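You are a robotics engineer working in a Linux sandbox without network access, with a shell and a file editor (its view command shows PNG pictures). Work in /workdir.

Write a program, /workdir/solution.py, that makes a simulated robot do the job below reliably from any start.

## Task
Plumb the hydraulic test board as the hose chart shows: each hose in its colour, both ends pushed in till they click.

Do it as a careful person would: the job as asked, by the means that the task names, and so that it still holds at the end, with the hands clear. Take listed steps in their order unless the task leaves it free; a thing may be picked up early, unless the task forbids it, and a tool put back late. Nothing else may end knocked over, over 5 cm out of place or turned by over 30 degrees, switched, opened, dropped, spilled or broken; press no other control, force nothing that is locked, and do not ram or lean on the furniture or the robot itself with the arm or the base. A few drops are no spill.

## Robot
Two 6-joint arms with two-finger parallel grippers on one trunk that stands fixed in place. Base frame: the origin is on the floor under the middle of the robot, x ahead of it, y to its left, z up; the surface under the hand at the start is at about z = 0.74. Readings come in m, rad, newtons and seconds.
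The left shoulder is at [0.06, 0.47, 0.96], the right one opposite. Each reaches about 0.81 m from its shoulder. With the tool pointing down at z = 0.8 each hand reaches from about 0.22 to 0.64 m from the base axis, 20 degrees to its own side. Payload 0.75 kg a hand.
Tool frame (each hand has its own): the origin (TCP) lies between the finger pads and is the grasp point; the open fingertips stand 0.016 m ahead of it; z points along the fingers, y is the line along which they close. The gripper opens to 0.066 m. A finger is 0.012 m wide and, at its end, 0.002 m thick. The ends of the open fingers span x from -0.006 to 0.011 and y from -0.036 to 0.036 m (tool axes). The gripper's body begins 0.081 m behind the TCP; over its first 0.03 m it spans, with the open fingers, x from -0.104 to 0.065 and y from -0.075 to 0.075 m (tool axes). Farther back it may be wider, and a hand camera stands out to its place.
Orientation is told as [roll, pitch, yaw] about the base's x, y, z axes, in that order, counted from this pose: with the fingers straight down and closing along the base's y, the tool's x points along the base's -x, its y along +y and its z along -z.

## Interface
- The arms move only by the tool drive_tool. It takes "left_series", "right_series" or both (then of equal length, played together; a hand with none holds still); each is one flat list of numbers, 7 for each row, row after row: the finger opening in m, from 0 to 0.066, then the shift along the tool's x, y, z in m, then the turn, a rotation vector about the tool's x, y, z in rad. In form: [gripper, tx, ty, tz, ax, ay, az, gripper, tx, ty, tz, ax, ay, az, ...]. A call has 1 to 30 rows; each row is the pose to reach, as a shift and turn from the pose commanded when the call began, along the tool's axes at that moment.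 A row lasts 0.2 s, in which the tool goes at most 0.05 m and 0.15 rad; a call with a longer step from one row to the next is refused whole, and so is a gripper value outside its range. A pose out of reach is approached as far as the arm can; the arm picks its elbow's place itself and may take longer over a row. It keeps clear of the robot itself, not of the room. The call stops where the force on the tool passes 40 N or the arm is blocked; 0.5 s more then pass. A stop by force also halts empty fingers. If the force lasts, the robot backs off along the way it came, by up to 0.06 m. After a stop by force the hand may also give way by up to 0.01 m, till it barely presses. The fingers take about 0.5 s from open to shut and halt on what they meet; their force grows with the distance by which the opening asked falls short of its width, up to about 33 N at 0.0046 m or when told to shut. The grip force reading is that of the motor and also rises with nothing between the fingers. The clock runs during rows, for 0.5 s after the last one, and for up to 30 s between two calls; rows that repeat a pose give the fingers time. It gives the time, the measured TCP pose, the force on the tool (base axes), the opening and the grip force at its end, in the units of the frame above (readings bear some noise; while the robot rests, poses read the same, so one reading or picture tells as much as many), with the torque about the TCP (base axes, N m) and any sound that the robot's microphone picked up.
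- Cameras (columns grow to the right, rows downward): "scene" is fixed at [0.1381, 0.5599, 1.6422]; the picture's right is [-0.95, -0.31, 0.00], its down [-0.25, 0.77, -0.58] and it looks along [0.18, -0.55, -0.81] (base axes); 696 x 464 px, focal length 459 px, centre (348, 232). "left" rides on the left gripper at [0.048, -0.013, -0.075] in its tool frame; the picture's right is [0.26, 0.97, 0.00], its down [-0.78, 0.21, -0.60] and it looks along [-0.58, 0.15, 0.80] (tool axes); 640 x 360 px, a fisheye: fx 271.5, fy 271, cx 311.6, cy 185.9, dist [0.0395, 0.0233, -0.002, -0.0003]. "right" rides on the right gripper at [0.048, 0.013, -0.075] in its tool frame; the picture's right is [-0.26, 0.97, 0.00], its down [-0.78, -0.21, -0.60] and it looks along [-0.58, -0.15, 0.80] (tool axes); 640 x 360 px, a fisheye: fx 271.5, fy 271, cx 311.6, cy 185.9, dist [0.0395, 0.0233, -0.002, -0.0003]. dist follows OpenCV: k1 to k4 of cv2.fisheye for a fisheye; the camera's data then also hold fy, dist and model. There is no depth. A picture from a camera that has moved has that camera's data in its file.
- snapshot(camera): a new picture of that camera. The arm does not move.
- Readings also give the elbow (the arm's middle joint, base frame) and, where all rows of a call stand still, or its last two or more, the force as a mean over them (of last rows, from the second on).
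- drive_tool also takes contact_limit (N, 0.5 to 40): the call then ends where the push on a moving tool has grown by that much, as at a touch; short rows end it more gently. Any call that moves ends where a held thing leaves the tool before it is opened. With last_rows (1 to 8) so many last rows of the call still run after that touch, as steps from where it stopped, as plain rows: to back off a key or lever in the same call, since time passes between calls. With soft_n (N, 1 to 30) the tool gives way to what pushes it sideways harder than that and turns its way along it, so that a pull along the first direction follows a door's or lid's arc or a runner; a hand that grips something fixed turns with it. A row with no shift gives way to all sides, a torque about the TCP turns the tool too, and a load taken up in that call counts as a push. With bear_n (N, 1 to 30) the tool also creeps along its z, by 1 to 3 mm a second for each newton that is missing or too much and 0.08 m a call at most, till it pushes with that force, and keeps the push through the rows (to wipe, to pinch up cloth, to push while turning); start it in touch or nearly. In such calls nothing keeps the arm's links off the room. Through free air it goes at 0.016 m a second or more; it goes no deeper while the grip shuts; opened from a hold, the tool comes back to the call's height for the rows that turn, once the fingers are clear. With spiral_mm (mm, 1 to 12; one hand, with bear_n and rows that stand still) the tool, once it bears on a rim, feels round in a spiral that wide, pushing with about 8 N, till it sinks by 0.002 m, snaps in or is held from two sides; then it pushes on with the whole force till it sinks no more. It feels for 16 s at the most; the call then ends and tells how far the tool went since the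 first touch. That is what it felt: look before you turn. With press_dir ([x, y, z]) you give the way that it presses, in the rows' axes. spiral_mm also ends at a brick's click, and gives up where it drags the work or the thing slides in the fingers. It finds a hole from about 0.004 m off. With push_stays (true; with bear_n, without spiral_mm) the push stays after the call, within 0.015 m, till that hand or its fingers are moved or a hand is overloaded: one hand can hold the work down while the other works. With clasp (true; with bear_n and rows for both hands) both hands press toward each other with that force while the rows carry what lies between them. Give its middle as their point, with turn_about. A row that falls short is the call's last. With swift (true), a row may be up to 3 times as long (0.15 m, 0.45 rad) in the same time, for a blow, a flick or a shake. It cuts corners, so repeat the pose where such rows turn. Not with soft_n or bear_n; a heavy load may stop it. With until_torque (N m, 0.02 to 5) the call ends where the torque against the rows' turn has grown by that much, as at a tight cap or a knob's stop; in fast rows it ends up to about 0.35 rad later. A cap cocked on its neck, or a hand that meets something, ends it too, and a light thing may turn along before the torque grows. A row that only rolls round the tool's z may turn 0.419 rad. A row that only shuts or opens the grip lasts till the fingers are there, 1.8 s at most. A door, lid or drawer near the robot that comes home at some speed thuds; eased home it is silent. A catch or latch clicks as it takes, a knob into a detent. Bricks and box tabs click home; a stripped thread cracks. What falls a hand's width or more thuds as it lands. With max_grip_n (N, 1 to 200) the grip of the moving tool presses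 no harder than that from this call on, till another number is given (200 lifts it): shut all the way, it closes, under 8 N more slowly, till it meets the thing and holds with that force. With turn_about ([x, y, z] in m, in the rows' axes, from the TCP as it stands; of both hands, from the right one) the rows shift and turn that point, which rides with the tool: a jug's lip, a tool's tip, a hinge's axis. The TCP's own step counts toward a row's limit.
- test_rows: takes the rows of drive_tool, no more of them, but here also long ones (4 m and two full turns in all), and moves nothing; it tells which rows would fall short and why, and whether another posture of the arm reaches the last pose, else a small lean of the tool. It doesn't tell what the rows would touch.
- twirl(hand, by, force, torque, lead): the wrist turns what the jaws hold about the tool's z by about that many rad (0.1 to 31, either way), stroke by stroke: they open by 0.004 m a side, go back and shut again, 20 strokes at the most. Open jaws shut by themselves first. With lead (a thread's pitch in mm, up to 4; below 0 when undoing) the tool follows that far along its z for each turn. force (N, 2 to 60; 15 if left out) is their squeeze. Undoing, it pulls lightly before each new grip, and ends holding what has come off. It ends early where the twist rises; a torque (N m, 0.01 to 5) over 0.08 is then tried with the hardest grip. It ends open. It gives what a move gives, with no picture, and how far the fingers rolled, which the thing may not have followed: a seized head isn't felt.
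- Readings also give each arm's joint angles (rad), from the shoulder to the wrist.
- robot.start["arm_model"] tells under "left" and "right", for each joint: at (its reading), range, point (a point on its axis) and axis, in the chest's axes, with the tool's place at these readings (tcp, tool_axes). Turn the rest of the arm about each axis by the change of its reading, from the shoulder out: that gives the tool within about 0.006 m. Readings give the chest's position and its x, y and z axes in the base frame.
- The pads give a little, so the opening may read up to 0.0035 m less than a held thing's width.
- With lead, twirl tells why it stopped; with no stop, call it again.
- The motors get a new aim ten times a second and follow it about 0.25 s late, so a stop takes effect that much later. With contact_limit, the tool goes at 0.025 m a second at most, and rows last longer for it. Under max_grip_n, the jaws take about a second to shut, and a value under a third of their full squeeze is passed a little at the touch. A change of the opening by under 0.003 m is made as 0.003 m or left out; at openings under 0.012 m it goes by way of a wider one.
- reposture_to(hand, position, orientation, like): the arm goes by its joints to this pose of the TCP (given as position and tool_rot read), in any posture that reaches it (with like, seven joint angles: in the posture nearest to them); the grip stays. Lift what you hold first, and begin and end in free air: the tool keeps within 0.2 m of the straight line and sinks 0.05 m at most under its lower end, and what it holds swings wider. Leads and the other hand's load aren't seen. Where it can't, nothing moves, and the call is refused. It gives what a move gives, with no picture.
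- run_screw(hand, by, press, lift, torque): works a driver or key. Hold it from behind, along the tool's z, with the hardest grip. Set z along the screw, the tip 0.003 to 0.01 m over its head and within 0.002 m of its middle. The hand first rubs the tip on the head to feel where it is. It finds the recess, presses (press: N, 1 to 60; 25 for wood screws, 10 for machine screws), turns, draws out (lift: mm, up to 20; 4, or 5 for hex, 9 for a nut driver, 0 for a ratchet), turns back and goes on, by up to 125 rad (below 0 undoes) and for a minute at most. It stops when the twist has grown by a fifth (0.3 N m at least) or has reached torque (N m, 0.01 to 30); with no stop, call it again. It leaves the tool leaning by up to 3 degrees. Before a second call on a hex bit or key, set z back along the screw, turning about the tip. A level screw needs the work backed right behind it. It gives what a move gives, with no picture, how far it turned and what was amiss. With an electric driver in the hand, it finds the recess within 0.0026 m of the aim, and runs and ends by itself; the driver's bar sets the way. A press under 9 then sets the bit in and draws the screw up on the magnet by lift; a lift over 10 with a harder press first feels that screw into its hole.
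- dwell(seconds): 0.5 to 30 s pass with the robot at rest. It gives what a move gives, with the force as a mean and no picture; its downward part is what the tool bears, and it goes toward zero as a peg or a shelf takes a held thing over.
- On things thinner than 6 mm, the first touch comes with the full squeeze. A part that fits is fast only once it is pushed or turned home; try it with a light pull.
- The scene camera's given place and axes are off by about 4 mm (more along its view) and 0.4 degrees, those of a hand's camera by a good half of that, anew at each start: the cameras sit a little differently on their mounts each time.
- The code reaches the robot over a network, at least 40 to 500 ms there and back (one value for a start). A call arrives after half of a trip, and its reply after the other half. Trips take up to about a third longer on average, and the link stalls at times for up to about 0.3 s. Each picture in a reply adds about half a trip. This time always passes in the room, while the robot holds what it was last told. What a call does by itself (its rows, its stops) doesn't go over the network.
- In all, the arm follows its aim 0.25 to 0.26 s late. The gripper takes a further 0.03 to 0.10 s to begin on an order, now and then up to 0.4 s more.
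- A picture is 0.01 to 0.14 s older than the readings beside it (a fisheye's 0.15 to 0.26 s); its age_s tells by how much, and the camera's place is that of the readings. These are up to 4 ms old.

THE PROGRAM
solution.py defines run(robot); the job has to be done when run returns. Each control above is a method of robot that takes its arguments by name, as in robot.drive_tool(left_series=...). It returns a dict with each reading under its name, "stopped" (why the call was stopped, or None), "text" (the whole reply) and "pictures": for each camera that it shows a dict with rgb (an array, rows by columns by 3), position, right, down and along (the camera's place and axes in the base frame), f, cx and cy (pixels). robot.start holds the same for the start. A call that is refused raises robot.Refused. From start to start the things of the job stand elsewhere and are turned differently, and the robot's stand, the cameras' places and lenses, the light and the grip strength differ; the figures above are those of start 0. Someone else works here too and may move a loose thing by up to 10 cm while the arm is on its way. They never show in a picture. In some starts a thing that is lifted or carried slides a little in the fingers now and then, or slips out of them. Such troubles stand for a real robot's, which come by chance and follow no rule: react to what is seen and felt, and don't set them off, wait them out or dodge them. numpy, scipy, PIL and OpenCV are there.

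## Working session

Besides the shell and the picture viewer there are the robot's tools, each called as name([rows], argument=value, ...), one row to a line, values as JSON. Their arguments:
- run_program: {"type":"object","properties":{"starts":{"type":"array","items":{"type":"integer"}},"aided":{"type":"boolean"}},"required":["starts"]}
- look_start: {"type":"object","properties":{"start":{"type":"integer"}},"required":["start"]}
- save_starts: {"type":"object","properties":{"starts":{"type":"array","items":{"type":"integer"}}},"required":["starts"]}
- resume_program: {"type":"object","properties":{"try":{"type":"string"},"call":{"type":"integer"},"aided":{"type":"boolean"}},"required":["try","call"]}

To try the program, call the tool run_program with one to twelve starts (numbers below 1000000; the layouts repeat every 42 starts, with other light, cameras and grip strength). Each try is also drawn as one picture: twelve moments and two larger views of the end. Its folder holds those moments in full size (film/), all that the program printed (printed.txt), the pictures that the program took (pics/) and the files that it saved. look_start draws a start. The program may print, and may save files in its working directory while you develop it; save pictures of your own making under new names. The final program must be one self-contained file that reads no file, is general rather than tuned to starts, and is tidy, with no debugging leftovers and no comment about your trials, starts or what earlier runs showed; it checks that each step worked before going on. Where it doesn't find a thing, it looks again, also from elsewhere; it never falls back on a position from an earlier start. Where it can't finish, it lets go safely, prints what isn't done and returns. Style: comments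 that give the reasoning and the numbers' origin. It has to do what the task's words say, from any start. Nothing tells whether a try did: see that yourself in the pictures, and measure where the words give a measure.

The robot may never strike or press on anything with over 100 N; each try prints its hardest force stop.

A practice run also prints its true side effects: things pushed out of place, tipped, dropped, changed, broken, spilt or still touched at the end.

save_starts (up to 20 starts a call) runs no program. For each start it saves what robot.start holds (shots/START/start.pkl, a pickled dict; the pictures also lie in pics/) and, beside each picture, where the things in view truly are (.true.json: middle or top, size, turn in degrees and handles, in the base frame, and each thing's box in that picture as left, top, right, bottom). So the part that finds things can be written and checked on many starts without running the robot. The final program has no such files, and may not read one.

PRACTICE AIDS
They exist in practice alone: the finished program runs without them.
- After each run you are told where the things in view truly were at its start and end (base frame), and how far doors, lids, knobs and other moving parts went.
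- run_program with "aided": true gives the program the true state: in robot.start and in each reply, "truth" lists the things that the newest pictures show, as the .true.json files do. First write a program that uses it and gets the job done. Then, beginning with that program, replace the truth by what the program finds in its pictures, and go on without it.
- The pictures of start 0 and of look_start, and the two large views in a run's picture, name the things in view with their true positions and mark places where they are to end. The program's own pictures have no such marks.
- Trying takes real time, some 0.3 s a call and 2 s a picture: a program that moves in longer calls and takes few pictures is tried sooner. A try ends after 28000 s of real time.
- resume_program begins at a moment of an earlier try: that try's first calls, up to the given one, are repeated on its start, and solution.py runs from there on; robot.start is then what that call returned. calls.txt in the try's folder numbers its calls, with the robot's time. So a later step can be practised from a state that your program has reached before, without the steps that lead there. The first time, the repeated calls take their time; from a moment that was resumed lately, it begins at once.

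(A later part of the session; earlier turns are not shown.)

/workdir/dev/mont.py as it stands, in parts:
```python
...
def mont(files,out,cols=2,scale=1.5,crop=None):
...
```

View /workdir/v/eA.png

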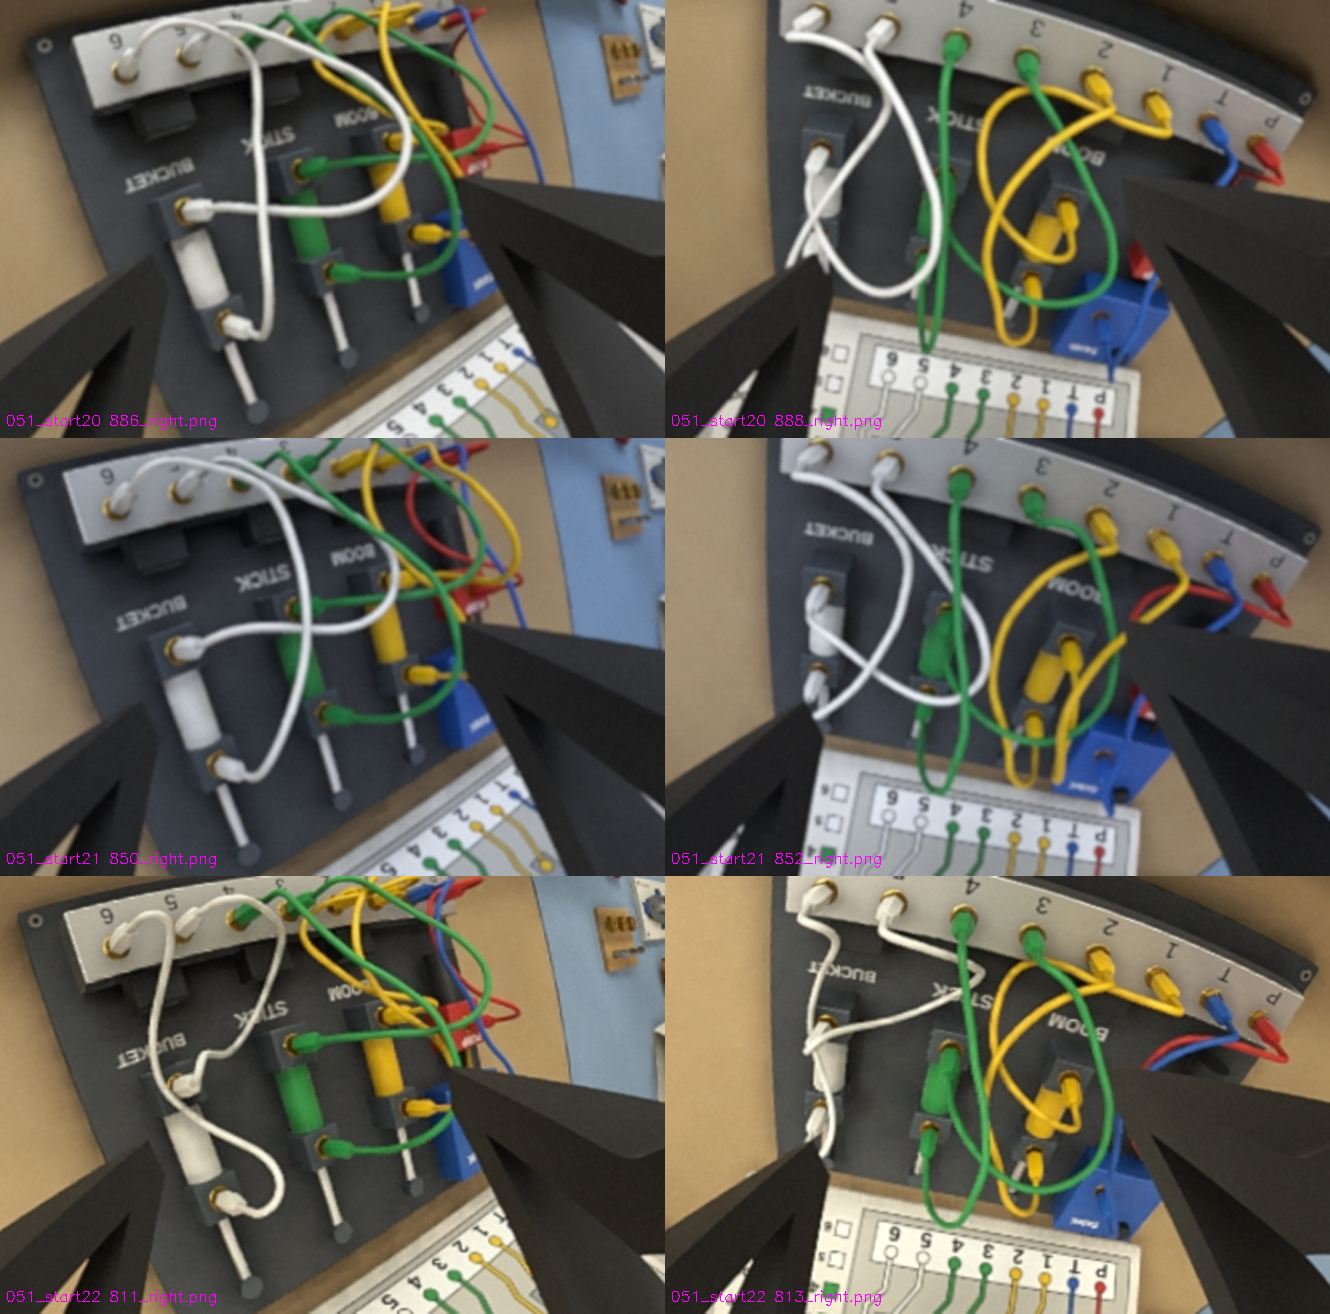

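View /workdir/v/eB.png

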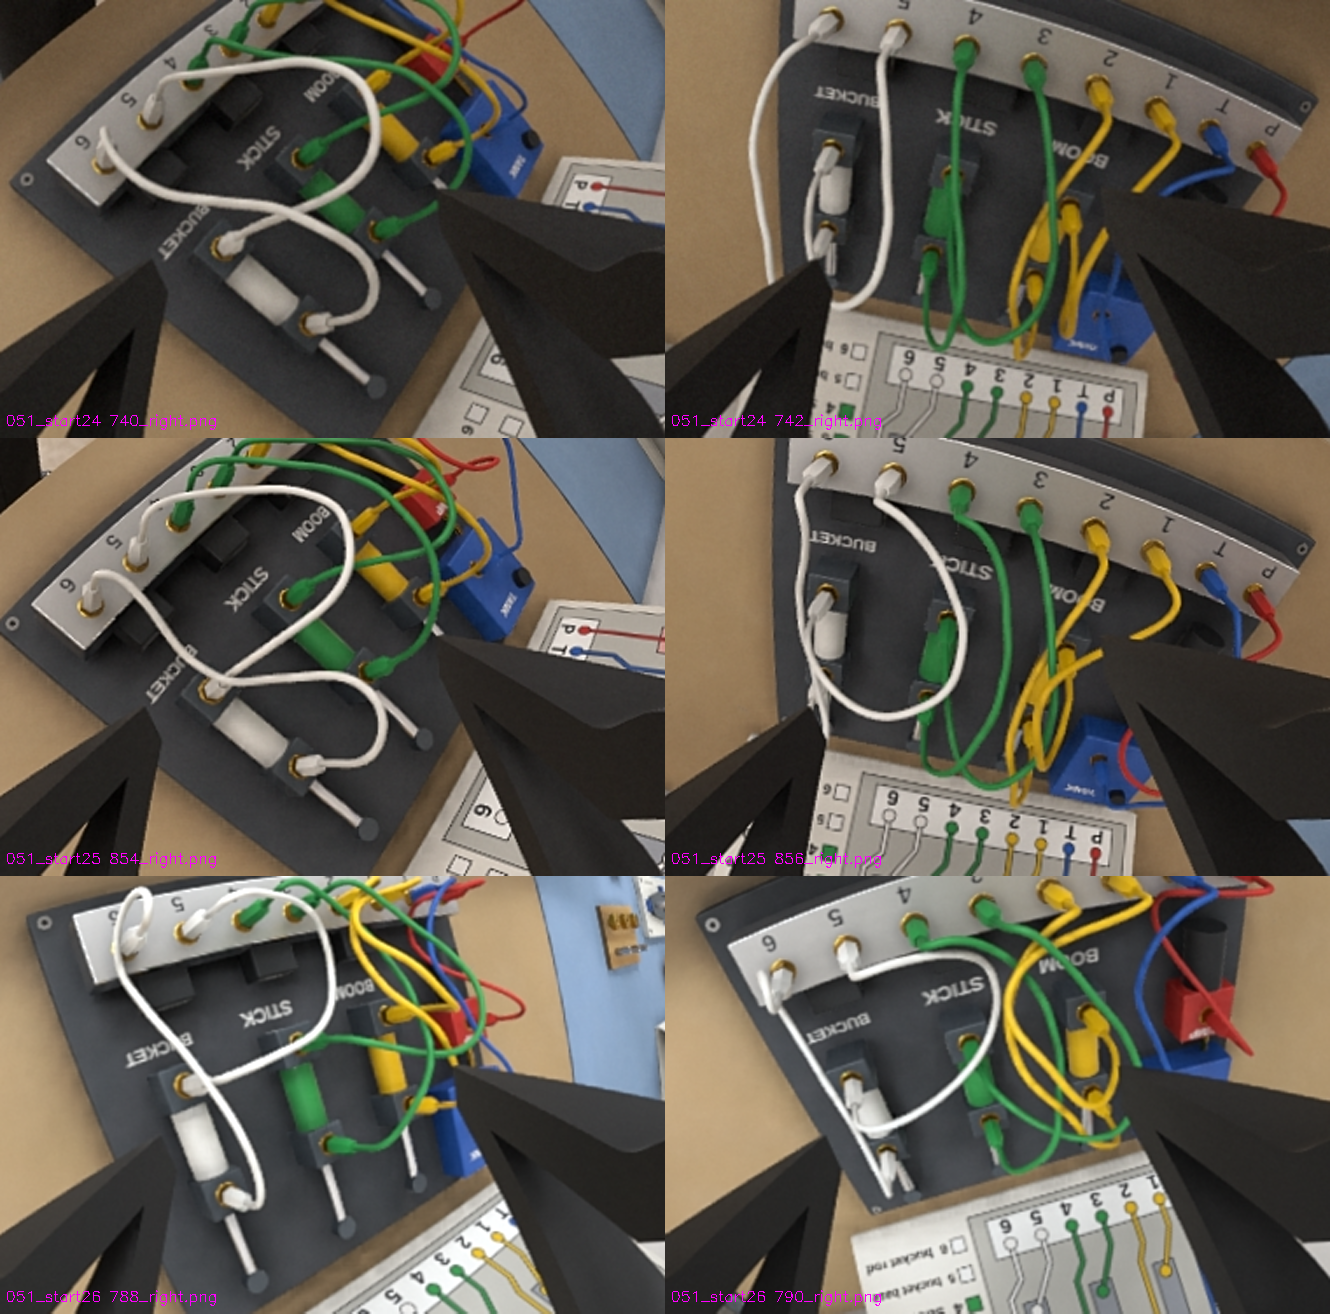

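View /workdir/v/eC.png

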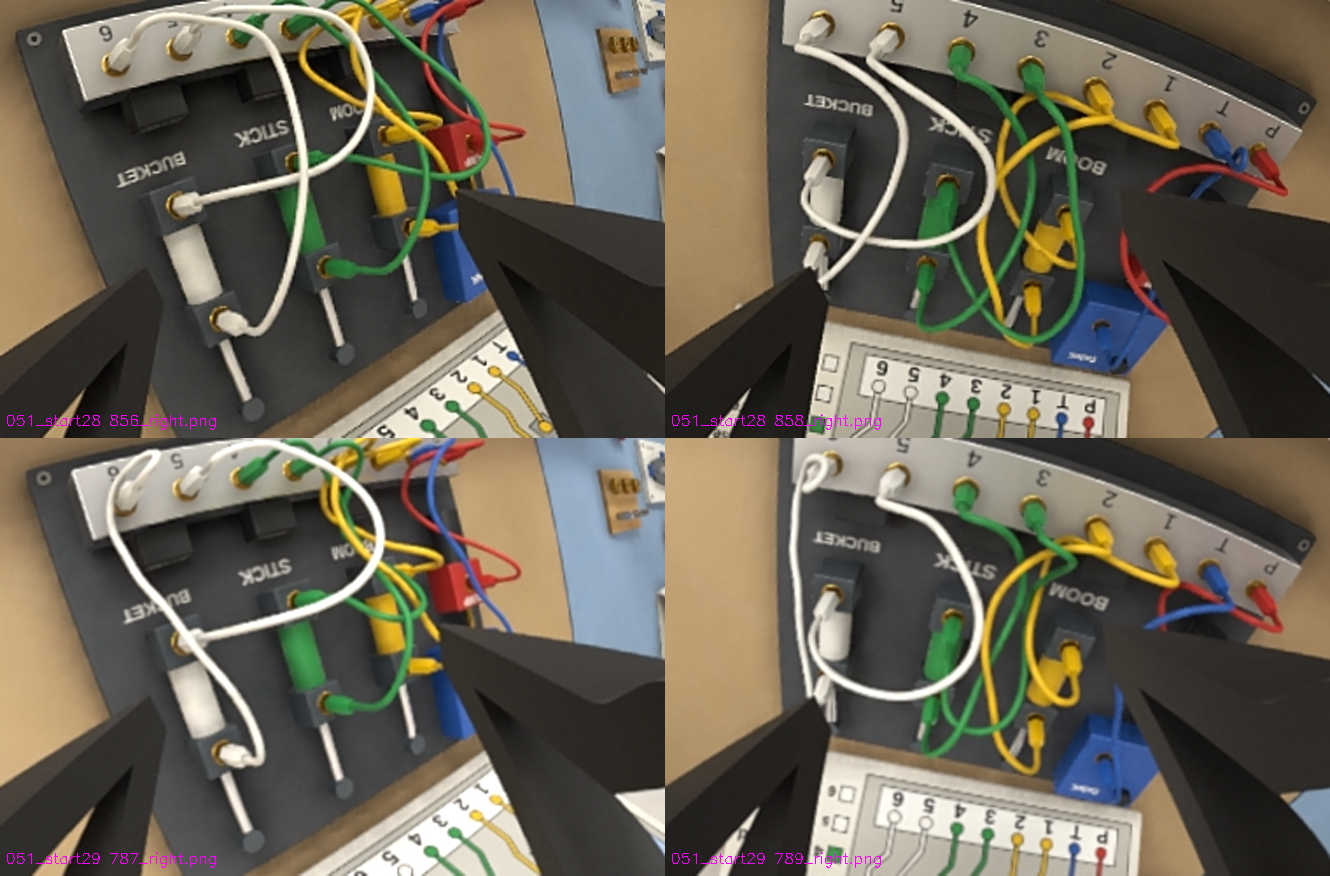

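View /workdir/v/eD.png

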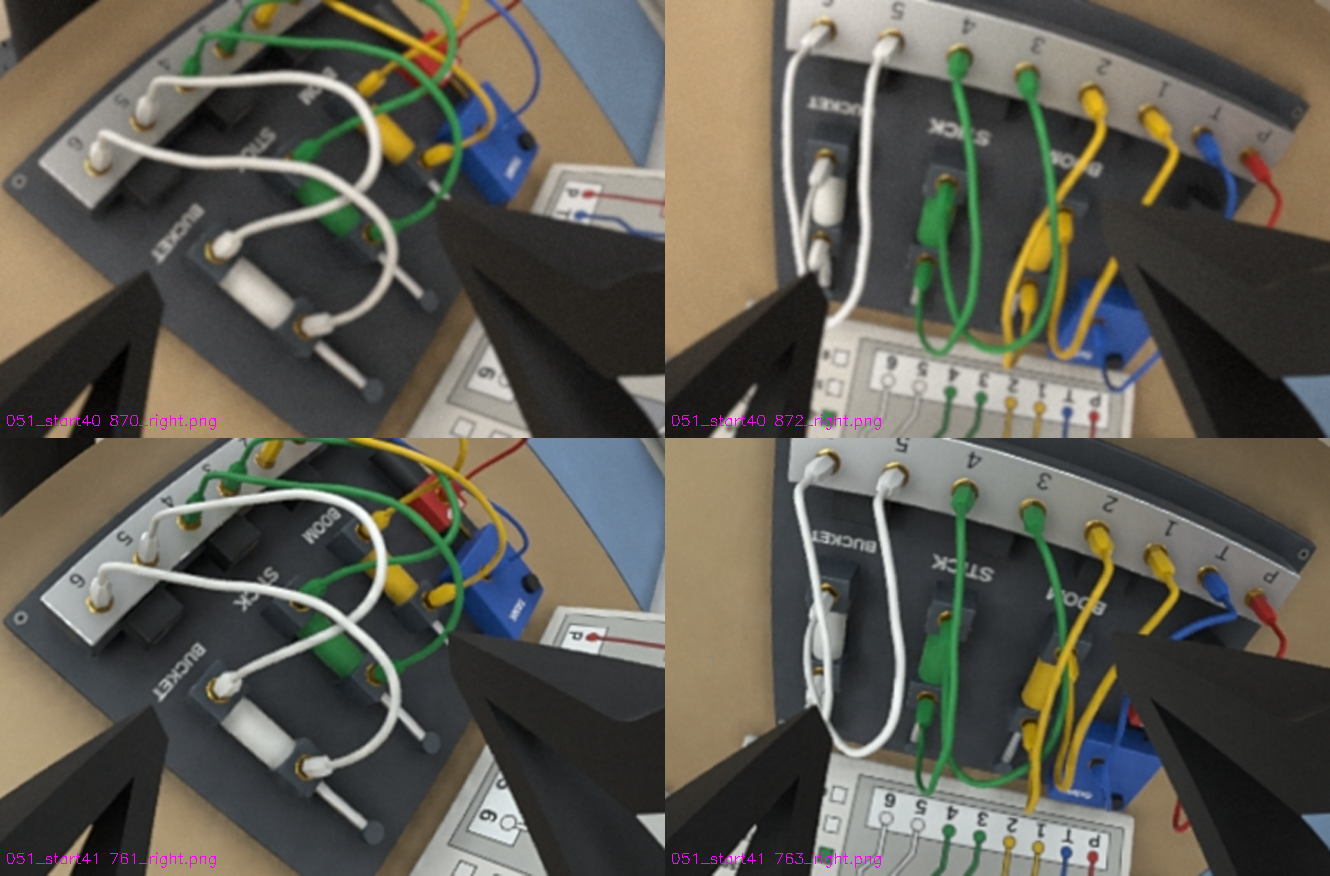

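```bash
cd /workdir; cat runs/051_start23/pics/1032_right.json | head -c 900; echo; for s in 23 27; do echo "== $s"; ls runs/051_start$s/pics | grep 'right.png' | sort -n | tail -75 | sed 's/_right.png//' | tr '\n' ' '; echo; done; awk '$2>1280' runs/051_start23/calls.txt | awk '$4=="snapshot"{printf "%s:%s ", $1,$2}'; cat dev/mont.py
```

```text
{"position": [0.369, -0.1929, 1.0324], "right": [0.2703, 0.8059, 0.5267], "down": [0.8821, -0.4266, 0.2], "along": [0.3859, 0.4106, -0.8262], "f": 271.5, "cx": 311.6, "cy": 185.9, "fy": 271.0, "dist": [0.0395, 0.0233, -0.002, -0.0003], "model": "fisheye", "age_s": 0.225}
== 23
663 665 675 687 689 691 693 697 704 715 717 719 721 723 725 735 755 765 767 769 771 781 789 799 801 803 805 816 826 828 830 832 834 836 843 853 855 857 860 862 866 875 877 880 882 884 887 889 892 896 898 902 913 925 935 937 940 942 952 967 969 971 974 976 984 995 997 999 1002 1004 1006 1008 1016 1032 1034 
== 27
260 263 266 268 287 289 532 534 536 538 540 544 556 558 560 562 572 584 586 589 591 593 600 611 613 615 617 619 621 632 643 645 647 649 651 659 671 673 675 677 679 681 691 702 704 724 726 728 730 732 734 744 754 756 758 760 762 769 779 782 784 786 788 790 792 794 804 818 821 823 825 827 835 851 853 
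677:1297.0 696:1346.2 706:1369.6 708:1373.4 710:1376.9 712:1379.4 721:1398.1 729:1414.1 739:1436.5 741:1439.7 743:1442.2 745:1444.4 755:1464.1 765:1485.2 767:1487.6 769:1490.6 771:1495.1 773:1499.4 775:1501.7 782:1512.3 792:1530.4 794:1532.8 796:1536.9 798:1542.7 800:1546.8 804:1551.8 813:1573.7 815:1576.0 818:1586.0 820:1593.1 822:1597.6 825:1606.4 827:1608.7 830:1617.9 833:1625.4 835:1629.0 839:1634.0 850:1656.4 862:1683.5 872:1706.5 874:1709.9 876:1713.9 878:1716.4 888:1739.8 903:1776.0 905:1778.9 907:1781.6 910:1789.7 912:1792.2 920:1803.8 930:1824.4 932:1828.2 934:1831.9 937:1840.8 939:1846.6 941:1850.3 943:1852.8 951:1866.1 962:1887.1 964:1890.9 967:1897.4 969:1901.2 import sys
from PIL import Image, ImageDraw
def mont(files,out,cols=2,scale=1.5,crop=None):
    ims=[]
    for f in files:
        im=Image.open(f).convert('RGB') if isinstance(f,str) else Image.fromarray(f)
        if crop: im=im.crop(crop)
        im=im.resize((int(im.width*scale),int(im.height*scale)),Image.LANCZOS)
        if isinstance(f,str): ImageDraw.Draw(im).text((4,4),f.split('/')[-1],fill=(255,255,0))
        ims.append(im)
    w=max(i.width for i in ims);h=max(i.height for i in ims)
    W=Image.new('RGB',(w*cols,h*((len(ims)+cols-1)//cols)))
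    for k,i in enumerate(ims): W.paste(i,((k%cols)*w,(k//cols)*h))
    W.save(out)
if __name__=='__main__':
    mont(sys.argv[4:],sys.argv[1],int(sys.argv[2]),float(sys.argv[3]))
```

```bash
cd /workdir/runs/051_start23/pics; python3 /workdir/dev/mont.py /workdir/v/m23a.png 4 0.62 $(for k in 725 735 755 765 767 769 771 781 789 799 801 803 805 816 826 828 830 832 834 836; do echo ${k}_right.png; done); python3 /workdir/dev/mont.py /workdir/v/m23b.png 4 0.62 $(for k in 843 853 855 857 860 862 866 875 877 880 882 884 887 889 892 896 898 902 913 925 935 937 940 942; do echo ${k}_right.png; done)
```

```text
(no output)
```

View /workdir/v/m23a.png

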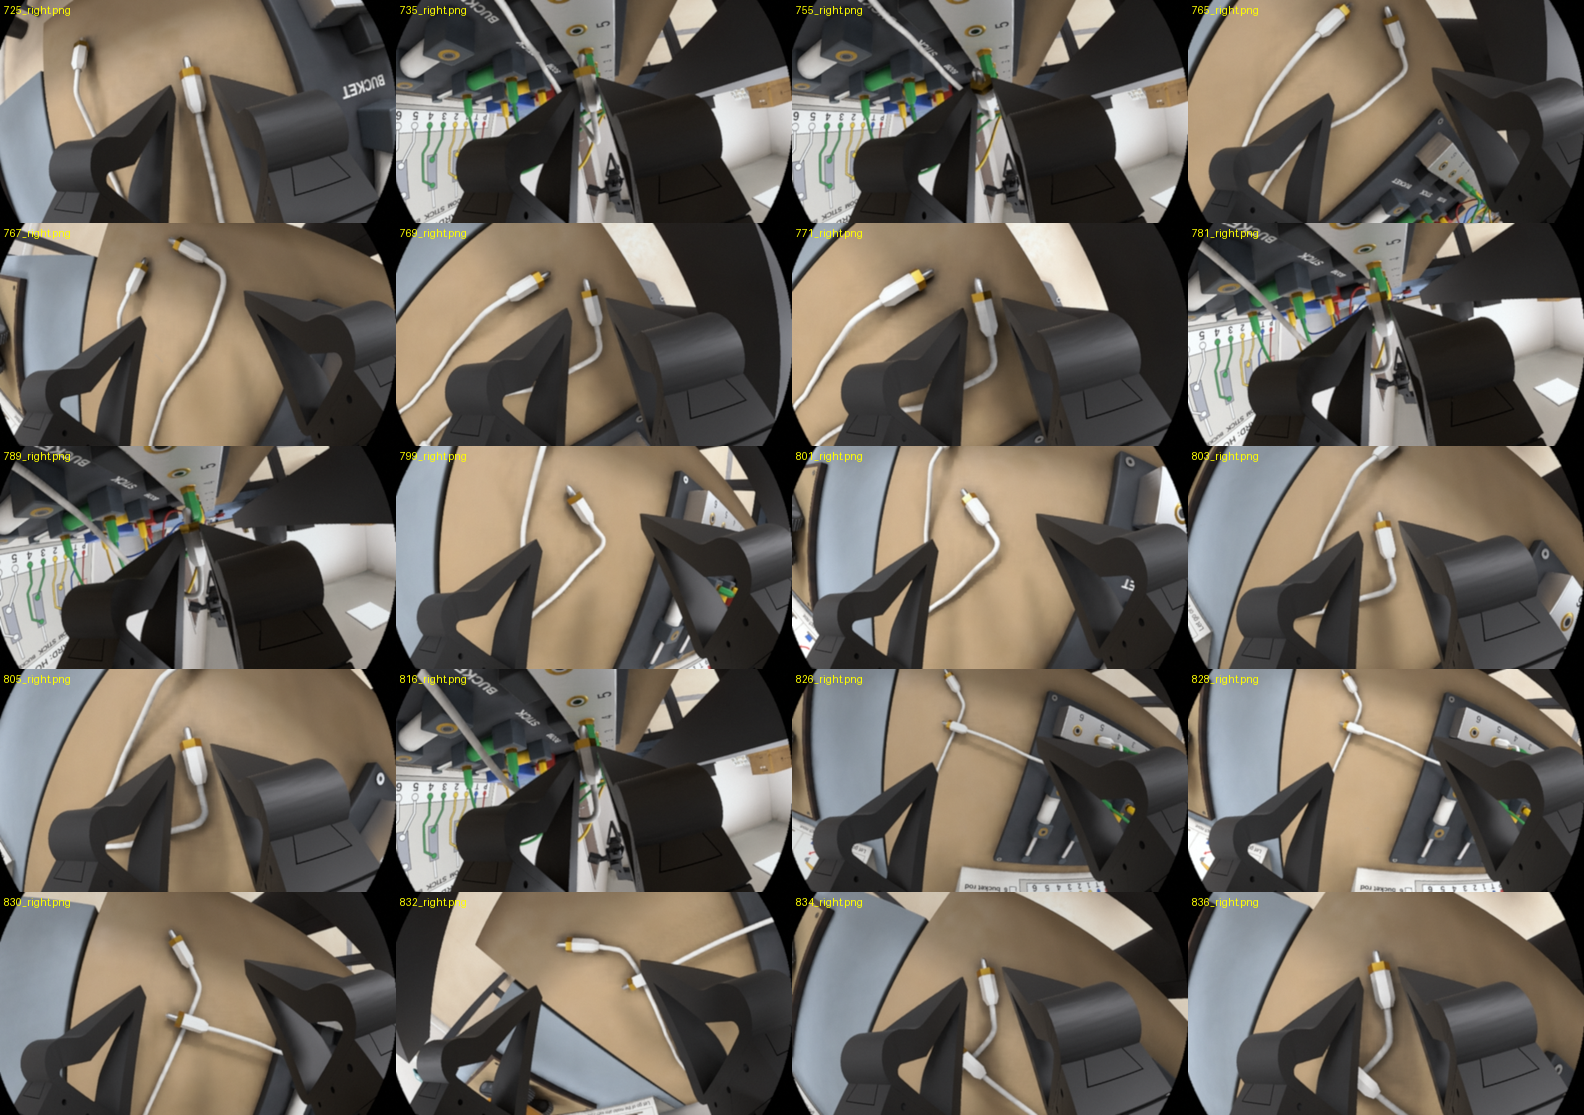

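View /workdir/v/m23b.png

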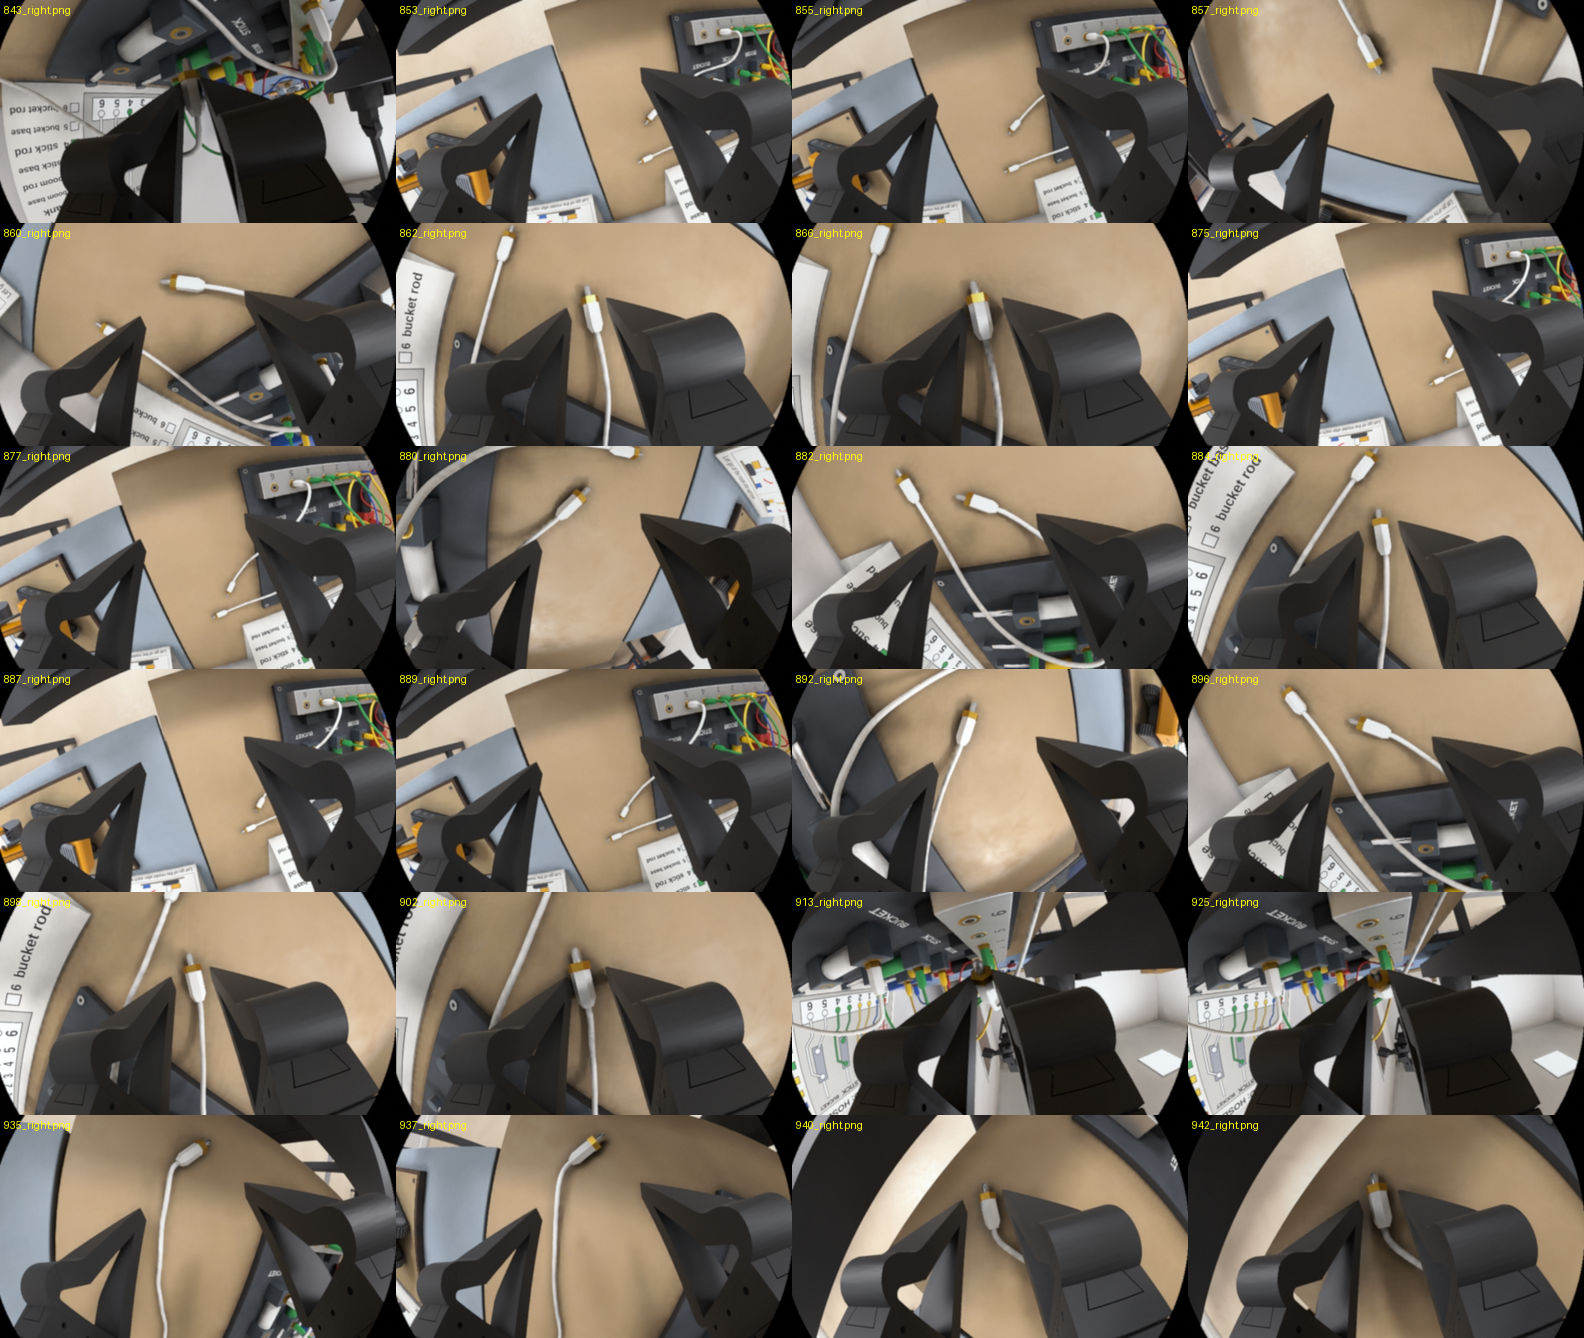

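```bash
cd /workdir/runs/051_start23/pics; python3 - <<'EOF'
import sys; sys.path.insert(0,'/workdir/dev')
from mont import mont
mont(['1032_right.png','1034_right.png'],'/workdir/v/z23.png',2,3.0,(140,0,380,220))
mont([f'{k}_right.png' for k in (715,717,826,828)],'/workdir/v/z23b.png',2,1.25)
EOF
python3 /workdir/dev/mont.py /workdir/v/m23c.png 4 0.62 $(for k in 952 967 969 971 974 976 984 995 997 999 1002 1004 1006 1008 1016; do echo ${k}_right.png; done)
cd /workdir/runs/051_start27/pics; python3 /workdir/dev/mont.py /workdir/v/m27.png 4 0.62 $(for k in 671 673 675 677 679 681 691 702 704 724 726 728 730 732 734 744 754 756 758 760; do echo ${k}_right.png; done)
```

```text
(no output)
```

View /workdir/v/z23.png

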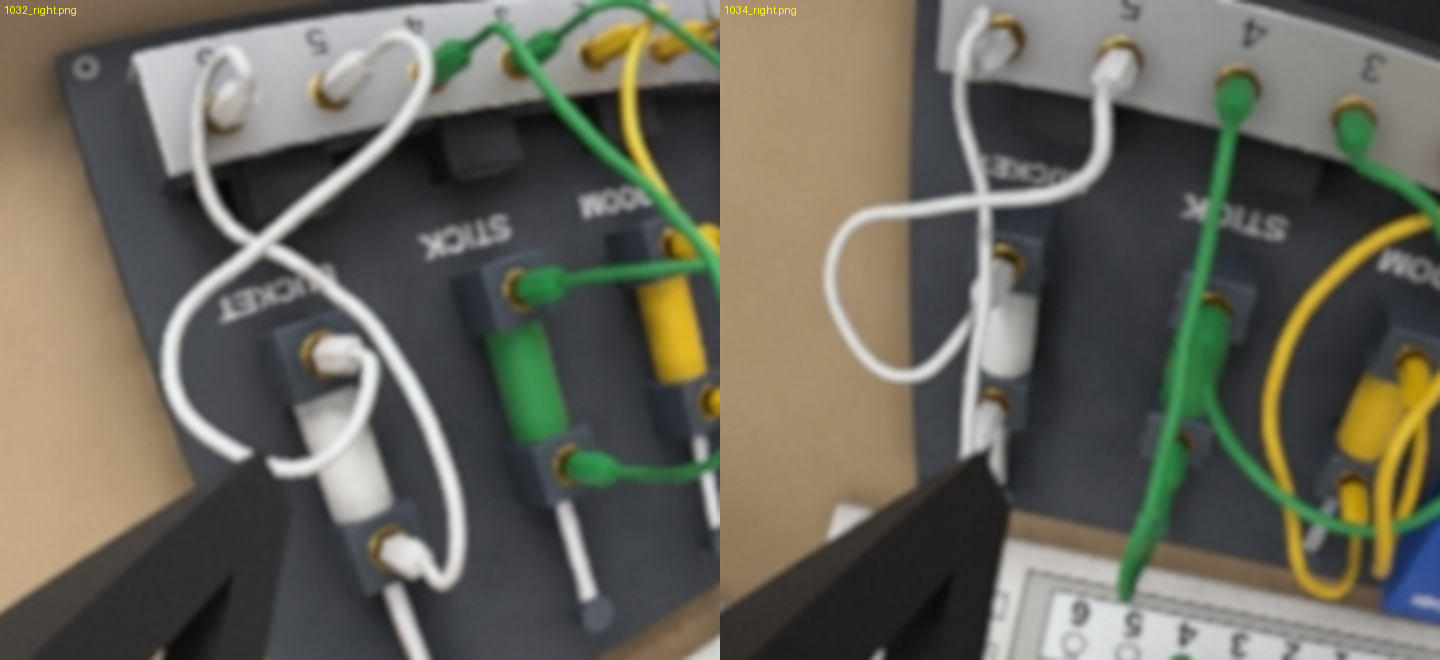

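View /workdir/v/z23b.png

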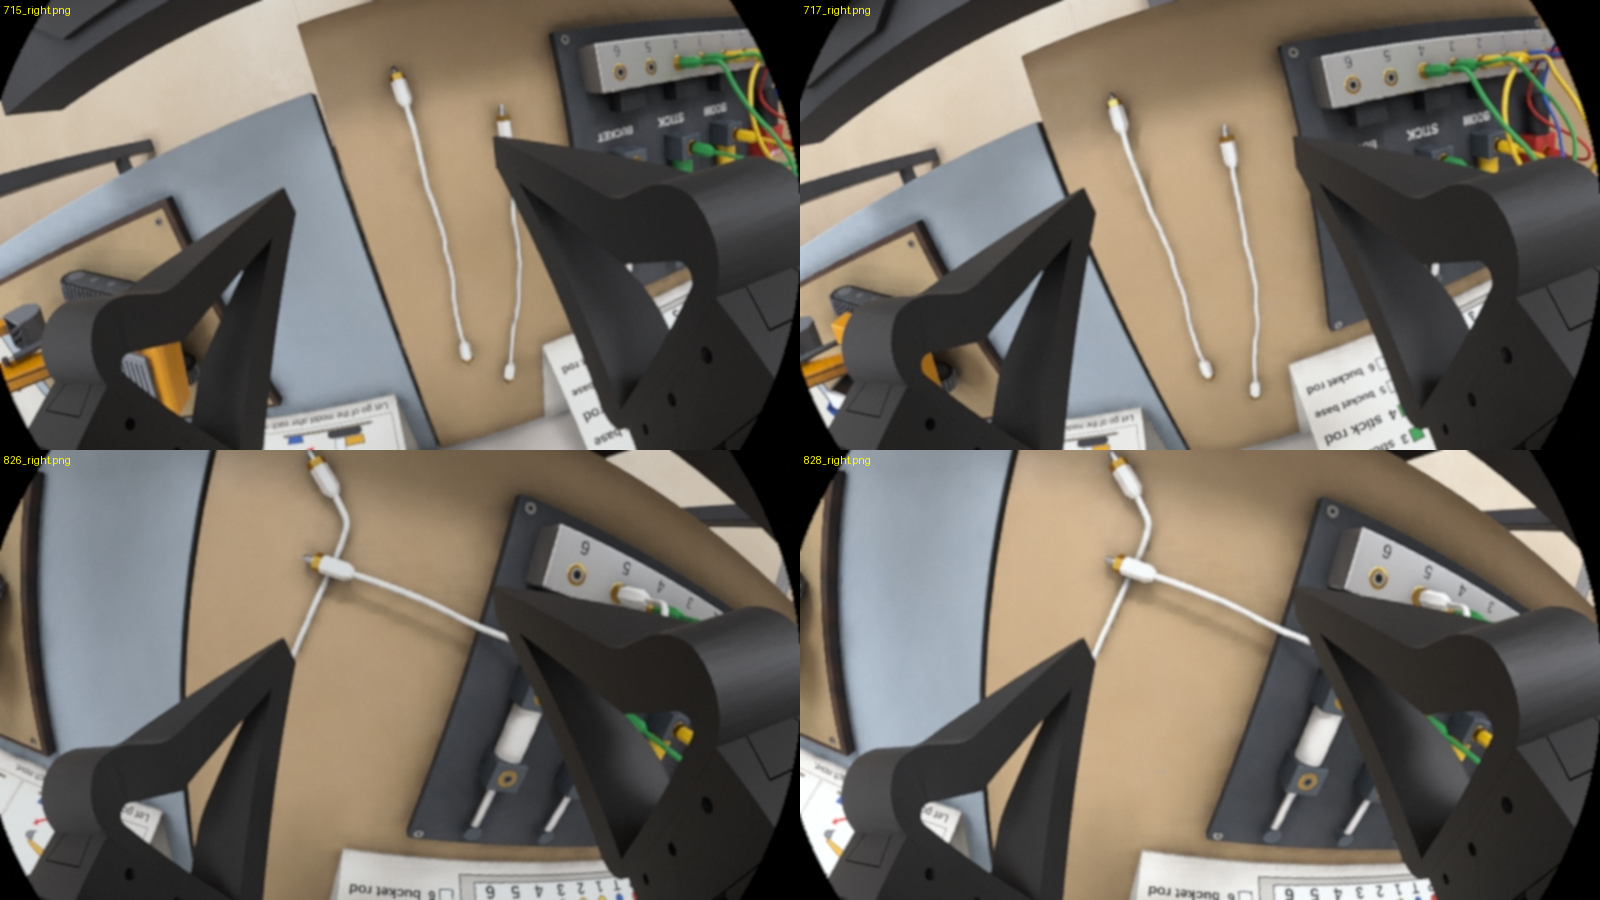

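View /workdir/v/m27.png

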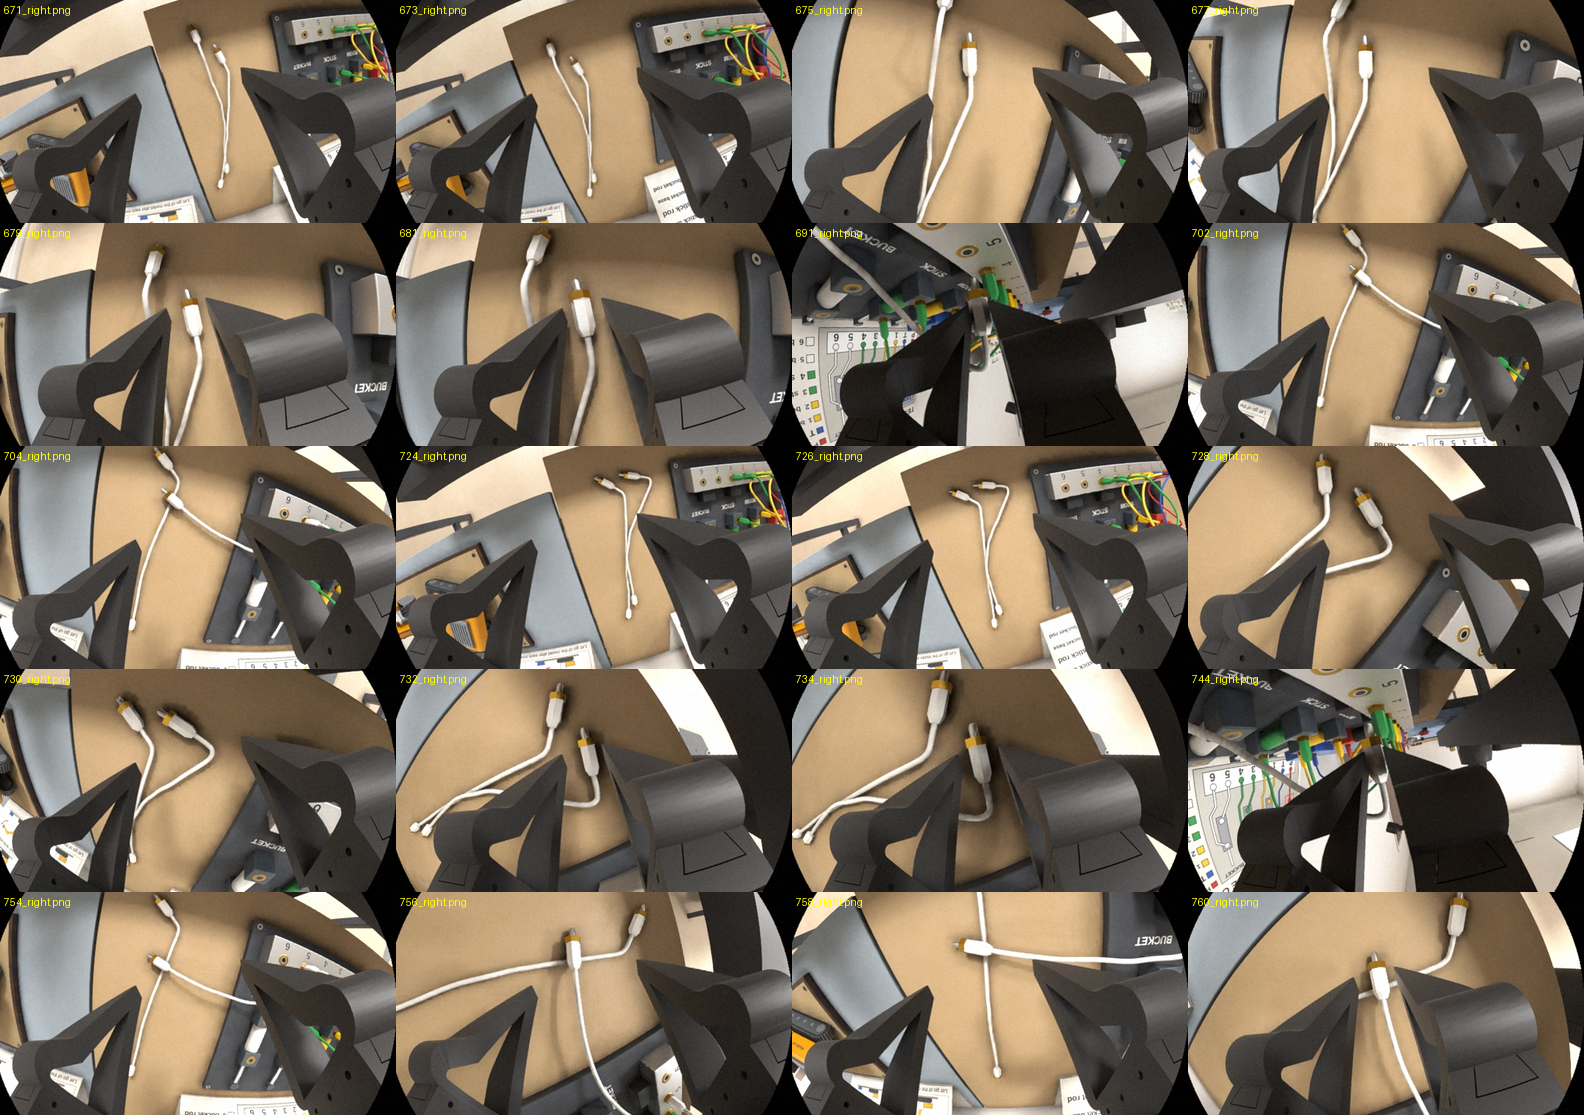

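save_starts(starts=[23,27])

```text
shots/23: start.pkl, pics/000_scene.true.json, pics/000_right.true.json, pics/000_left.true.json
shots/27: start.pkl, pics/000_scene.true.json, pics/000_right.true.json, pics/000_left.true.json
```

```bash
cd /workdir; grep -c AMBIG runs/04[149]*/log.txt runs/050*/log.txt | grep -v ':0'; grep -h 'loose end?' runs/04[149]*/log.txt runs/050*/log.txt | wc -l; grep -B3 -A3 AMBIG runs/04[149]*/log.txt runs/050*/log.txt | cut -c1-330 | head -40; ls runs | sed 's/_.*//' | sort | uniq -c | tail -15
```

```text
runs/041_start46/log.txt:1
runs/050_start73/log.txt:1
359
runs/041_start46/log.txt-347 661s   ck
runs/041_start46/log.txt-347 661s == plug yellow boom rod anchor 2
runs/041_start46/log.txt-349 667s  loose end? ['mid [0.3643 0.2555 0.7555] az 137 dip 17 s 0.66[true [ 4.7 -2.5 -6.5] dip 23]', 'mid [0.4404 0.0476 0.7547] az 58 dip 5 s 0.62[true [-90.4  35.4  34.3] dip 90]']
runs/041_start46/log.txt:349 667s AMBIGUOUS
runs/041_start46/log.txt-351 669s  loose end? ['mid [0.3642 0.2551 0.7548] az 138 dip 18 s 0.67[true [ 4.8 -2.1 -5.8] dip 23]', 'mid [0.3708 0.0205 0.7849] az -163 dip 2 s 0.44[true [-20.8  62.5   4.1] dip 90]']
runs/041_start46/log.txt-356 680s   close look mid [0.3643 0.256  0.7484] az 137 dip 21 s 0.69 [true [ 4.7 -3.   0.6] dip 23]
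runs/041_start46/log.txt-358 684s   above mid [0.3643 0.256  0.7487] az 137 dip 21 s 0.73 now 0.78 firm [52. 24. 15.  0.  2.] 0.0240 [-0.54  0.67  1.68 -0.15  1.14  0.43]
--
runs/050_start73/log.txt-635 1246s   ck
runs/050_start73/log.txt-635 1246s == plug white bucket base anchor 5
runs/050_start73/log.txt-637 1252s  loose end? ['mid [ 0.3761 -0.3013  0.7501] az -120 dip 5 s 0.79', 'mid [ 0.3353 -0.048   0.786 ] az 100 dip -2 s 0.62']
runs/050_start73/log.txt:637 1252s AMBIGUOUS
runs/050_start73/log.txt-639 1254s  loose end? ['mid [ 0.3764 -0.3015  0.7468] az -120 dip 6 s 0.78', 'mid [ 0.3401 -0.1208  0.7973] az -111 dip 33 s 0.48']
runs/050_start73/log.txt-644 1268s   close look mid [ 0.3764 -0.301   0.7441] az -120 dip 1 s 0.82 
runs/050_start73/log.txt-646 1273s   above mid [ 0.3764 -0.3009  0.7441] az -120 dip 1 s 0.84 now 0.83 firm [63. 24.  0.  0.  2.] 0.0240 [ 0.61  0.7   1.68 -0.2   1.19 -0.32]
      2 035
      2 036
      2 037
      2 038
      2 039
      4 040
     10 041
     12 044
      2 045
      1 046
      1 047
      1 048
      3 049
     12 050
     12 051
```

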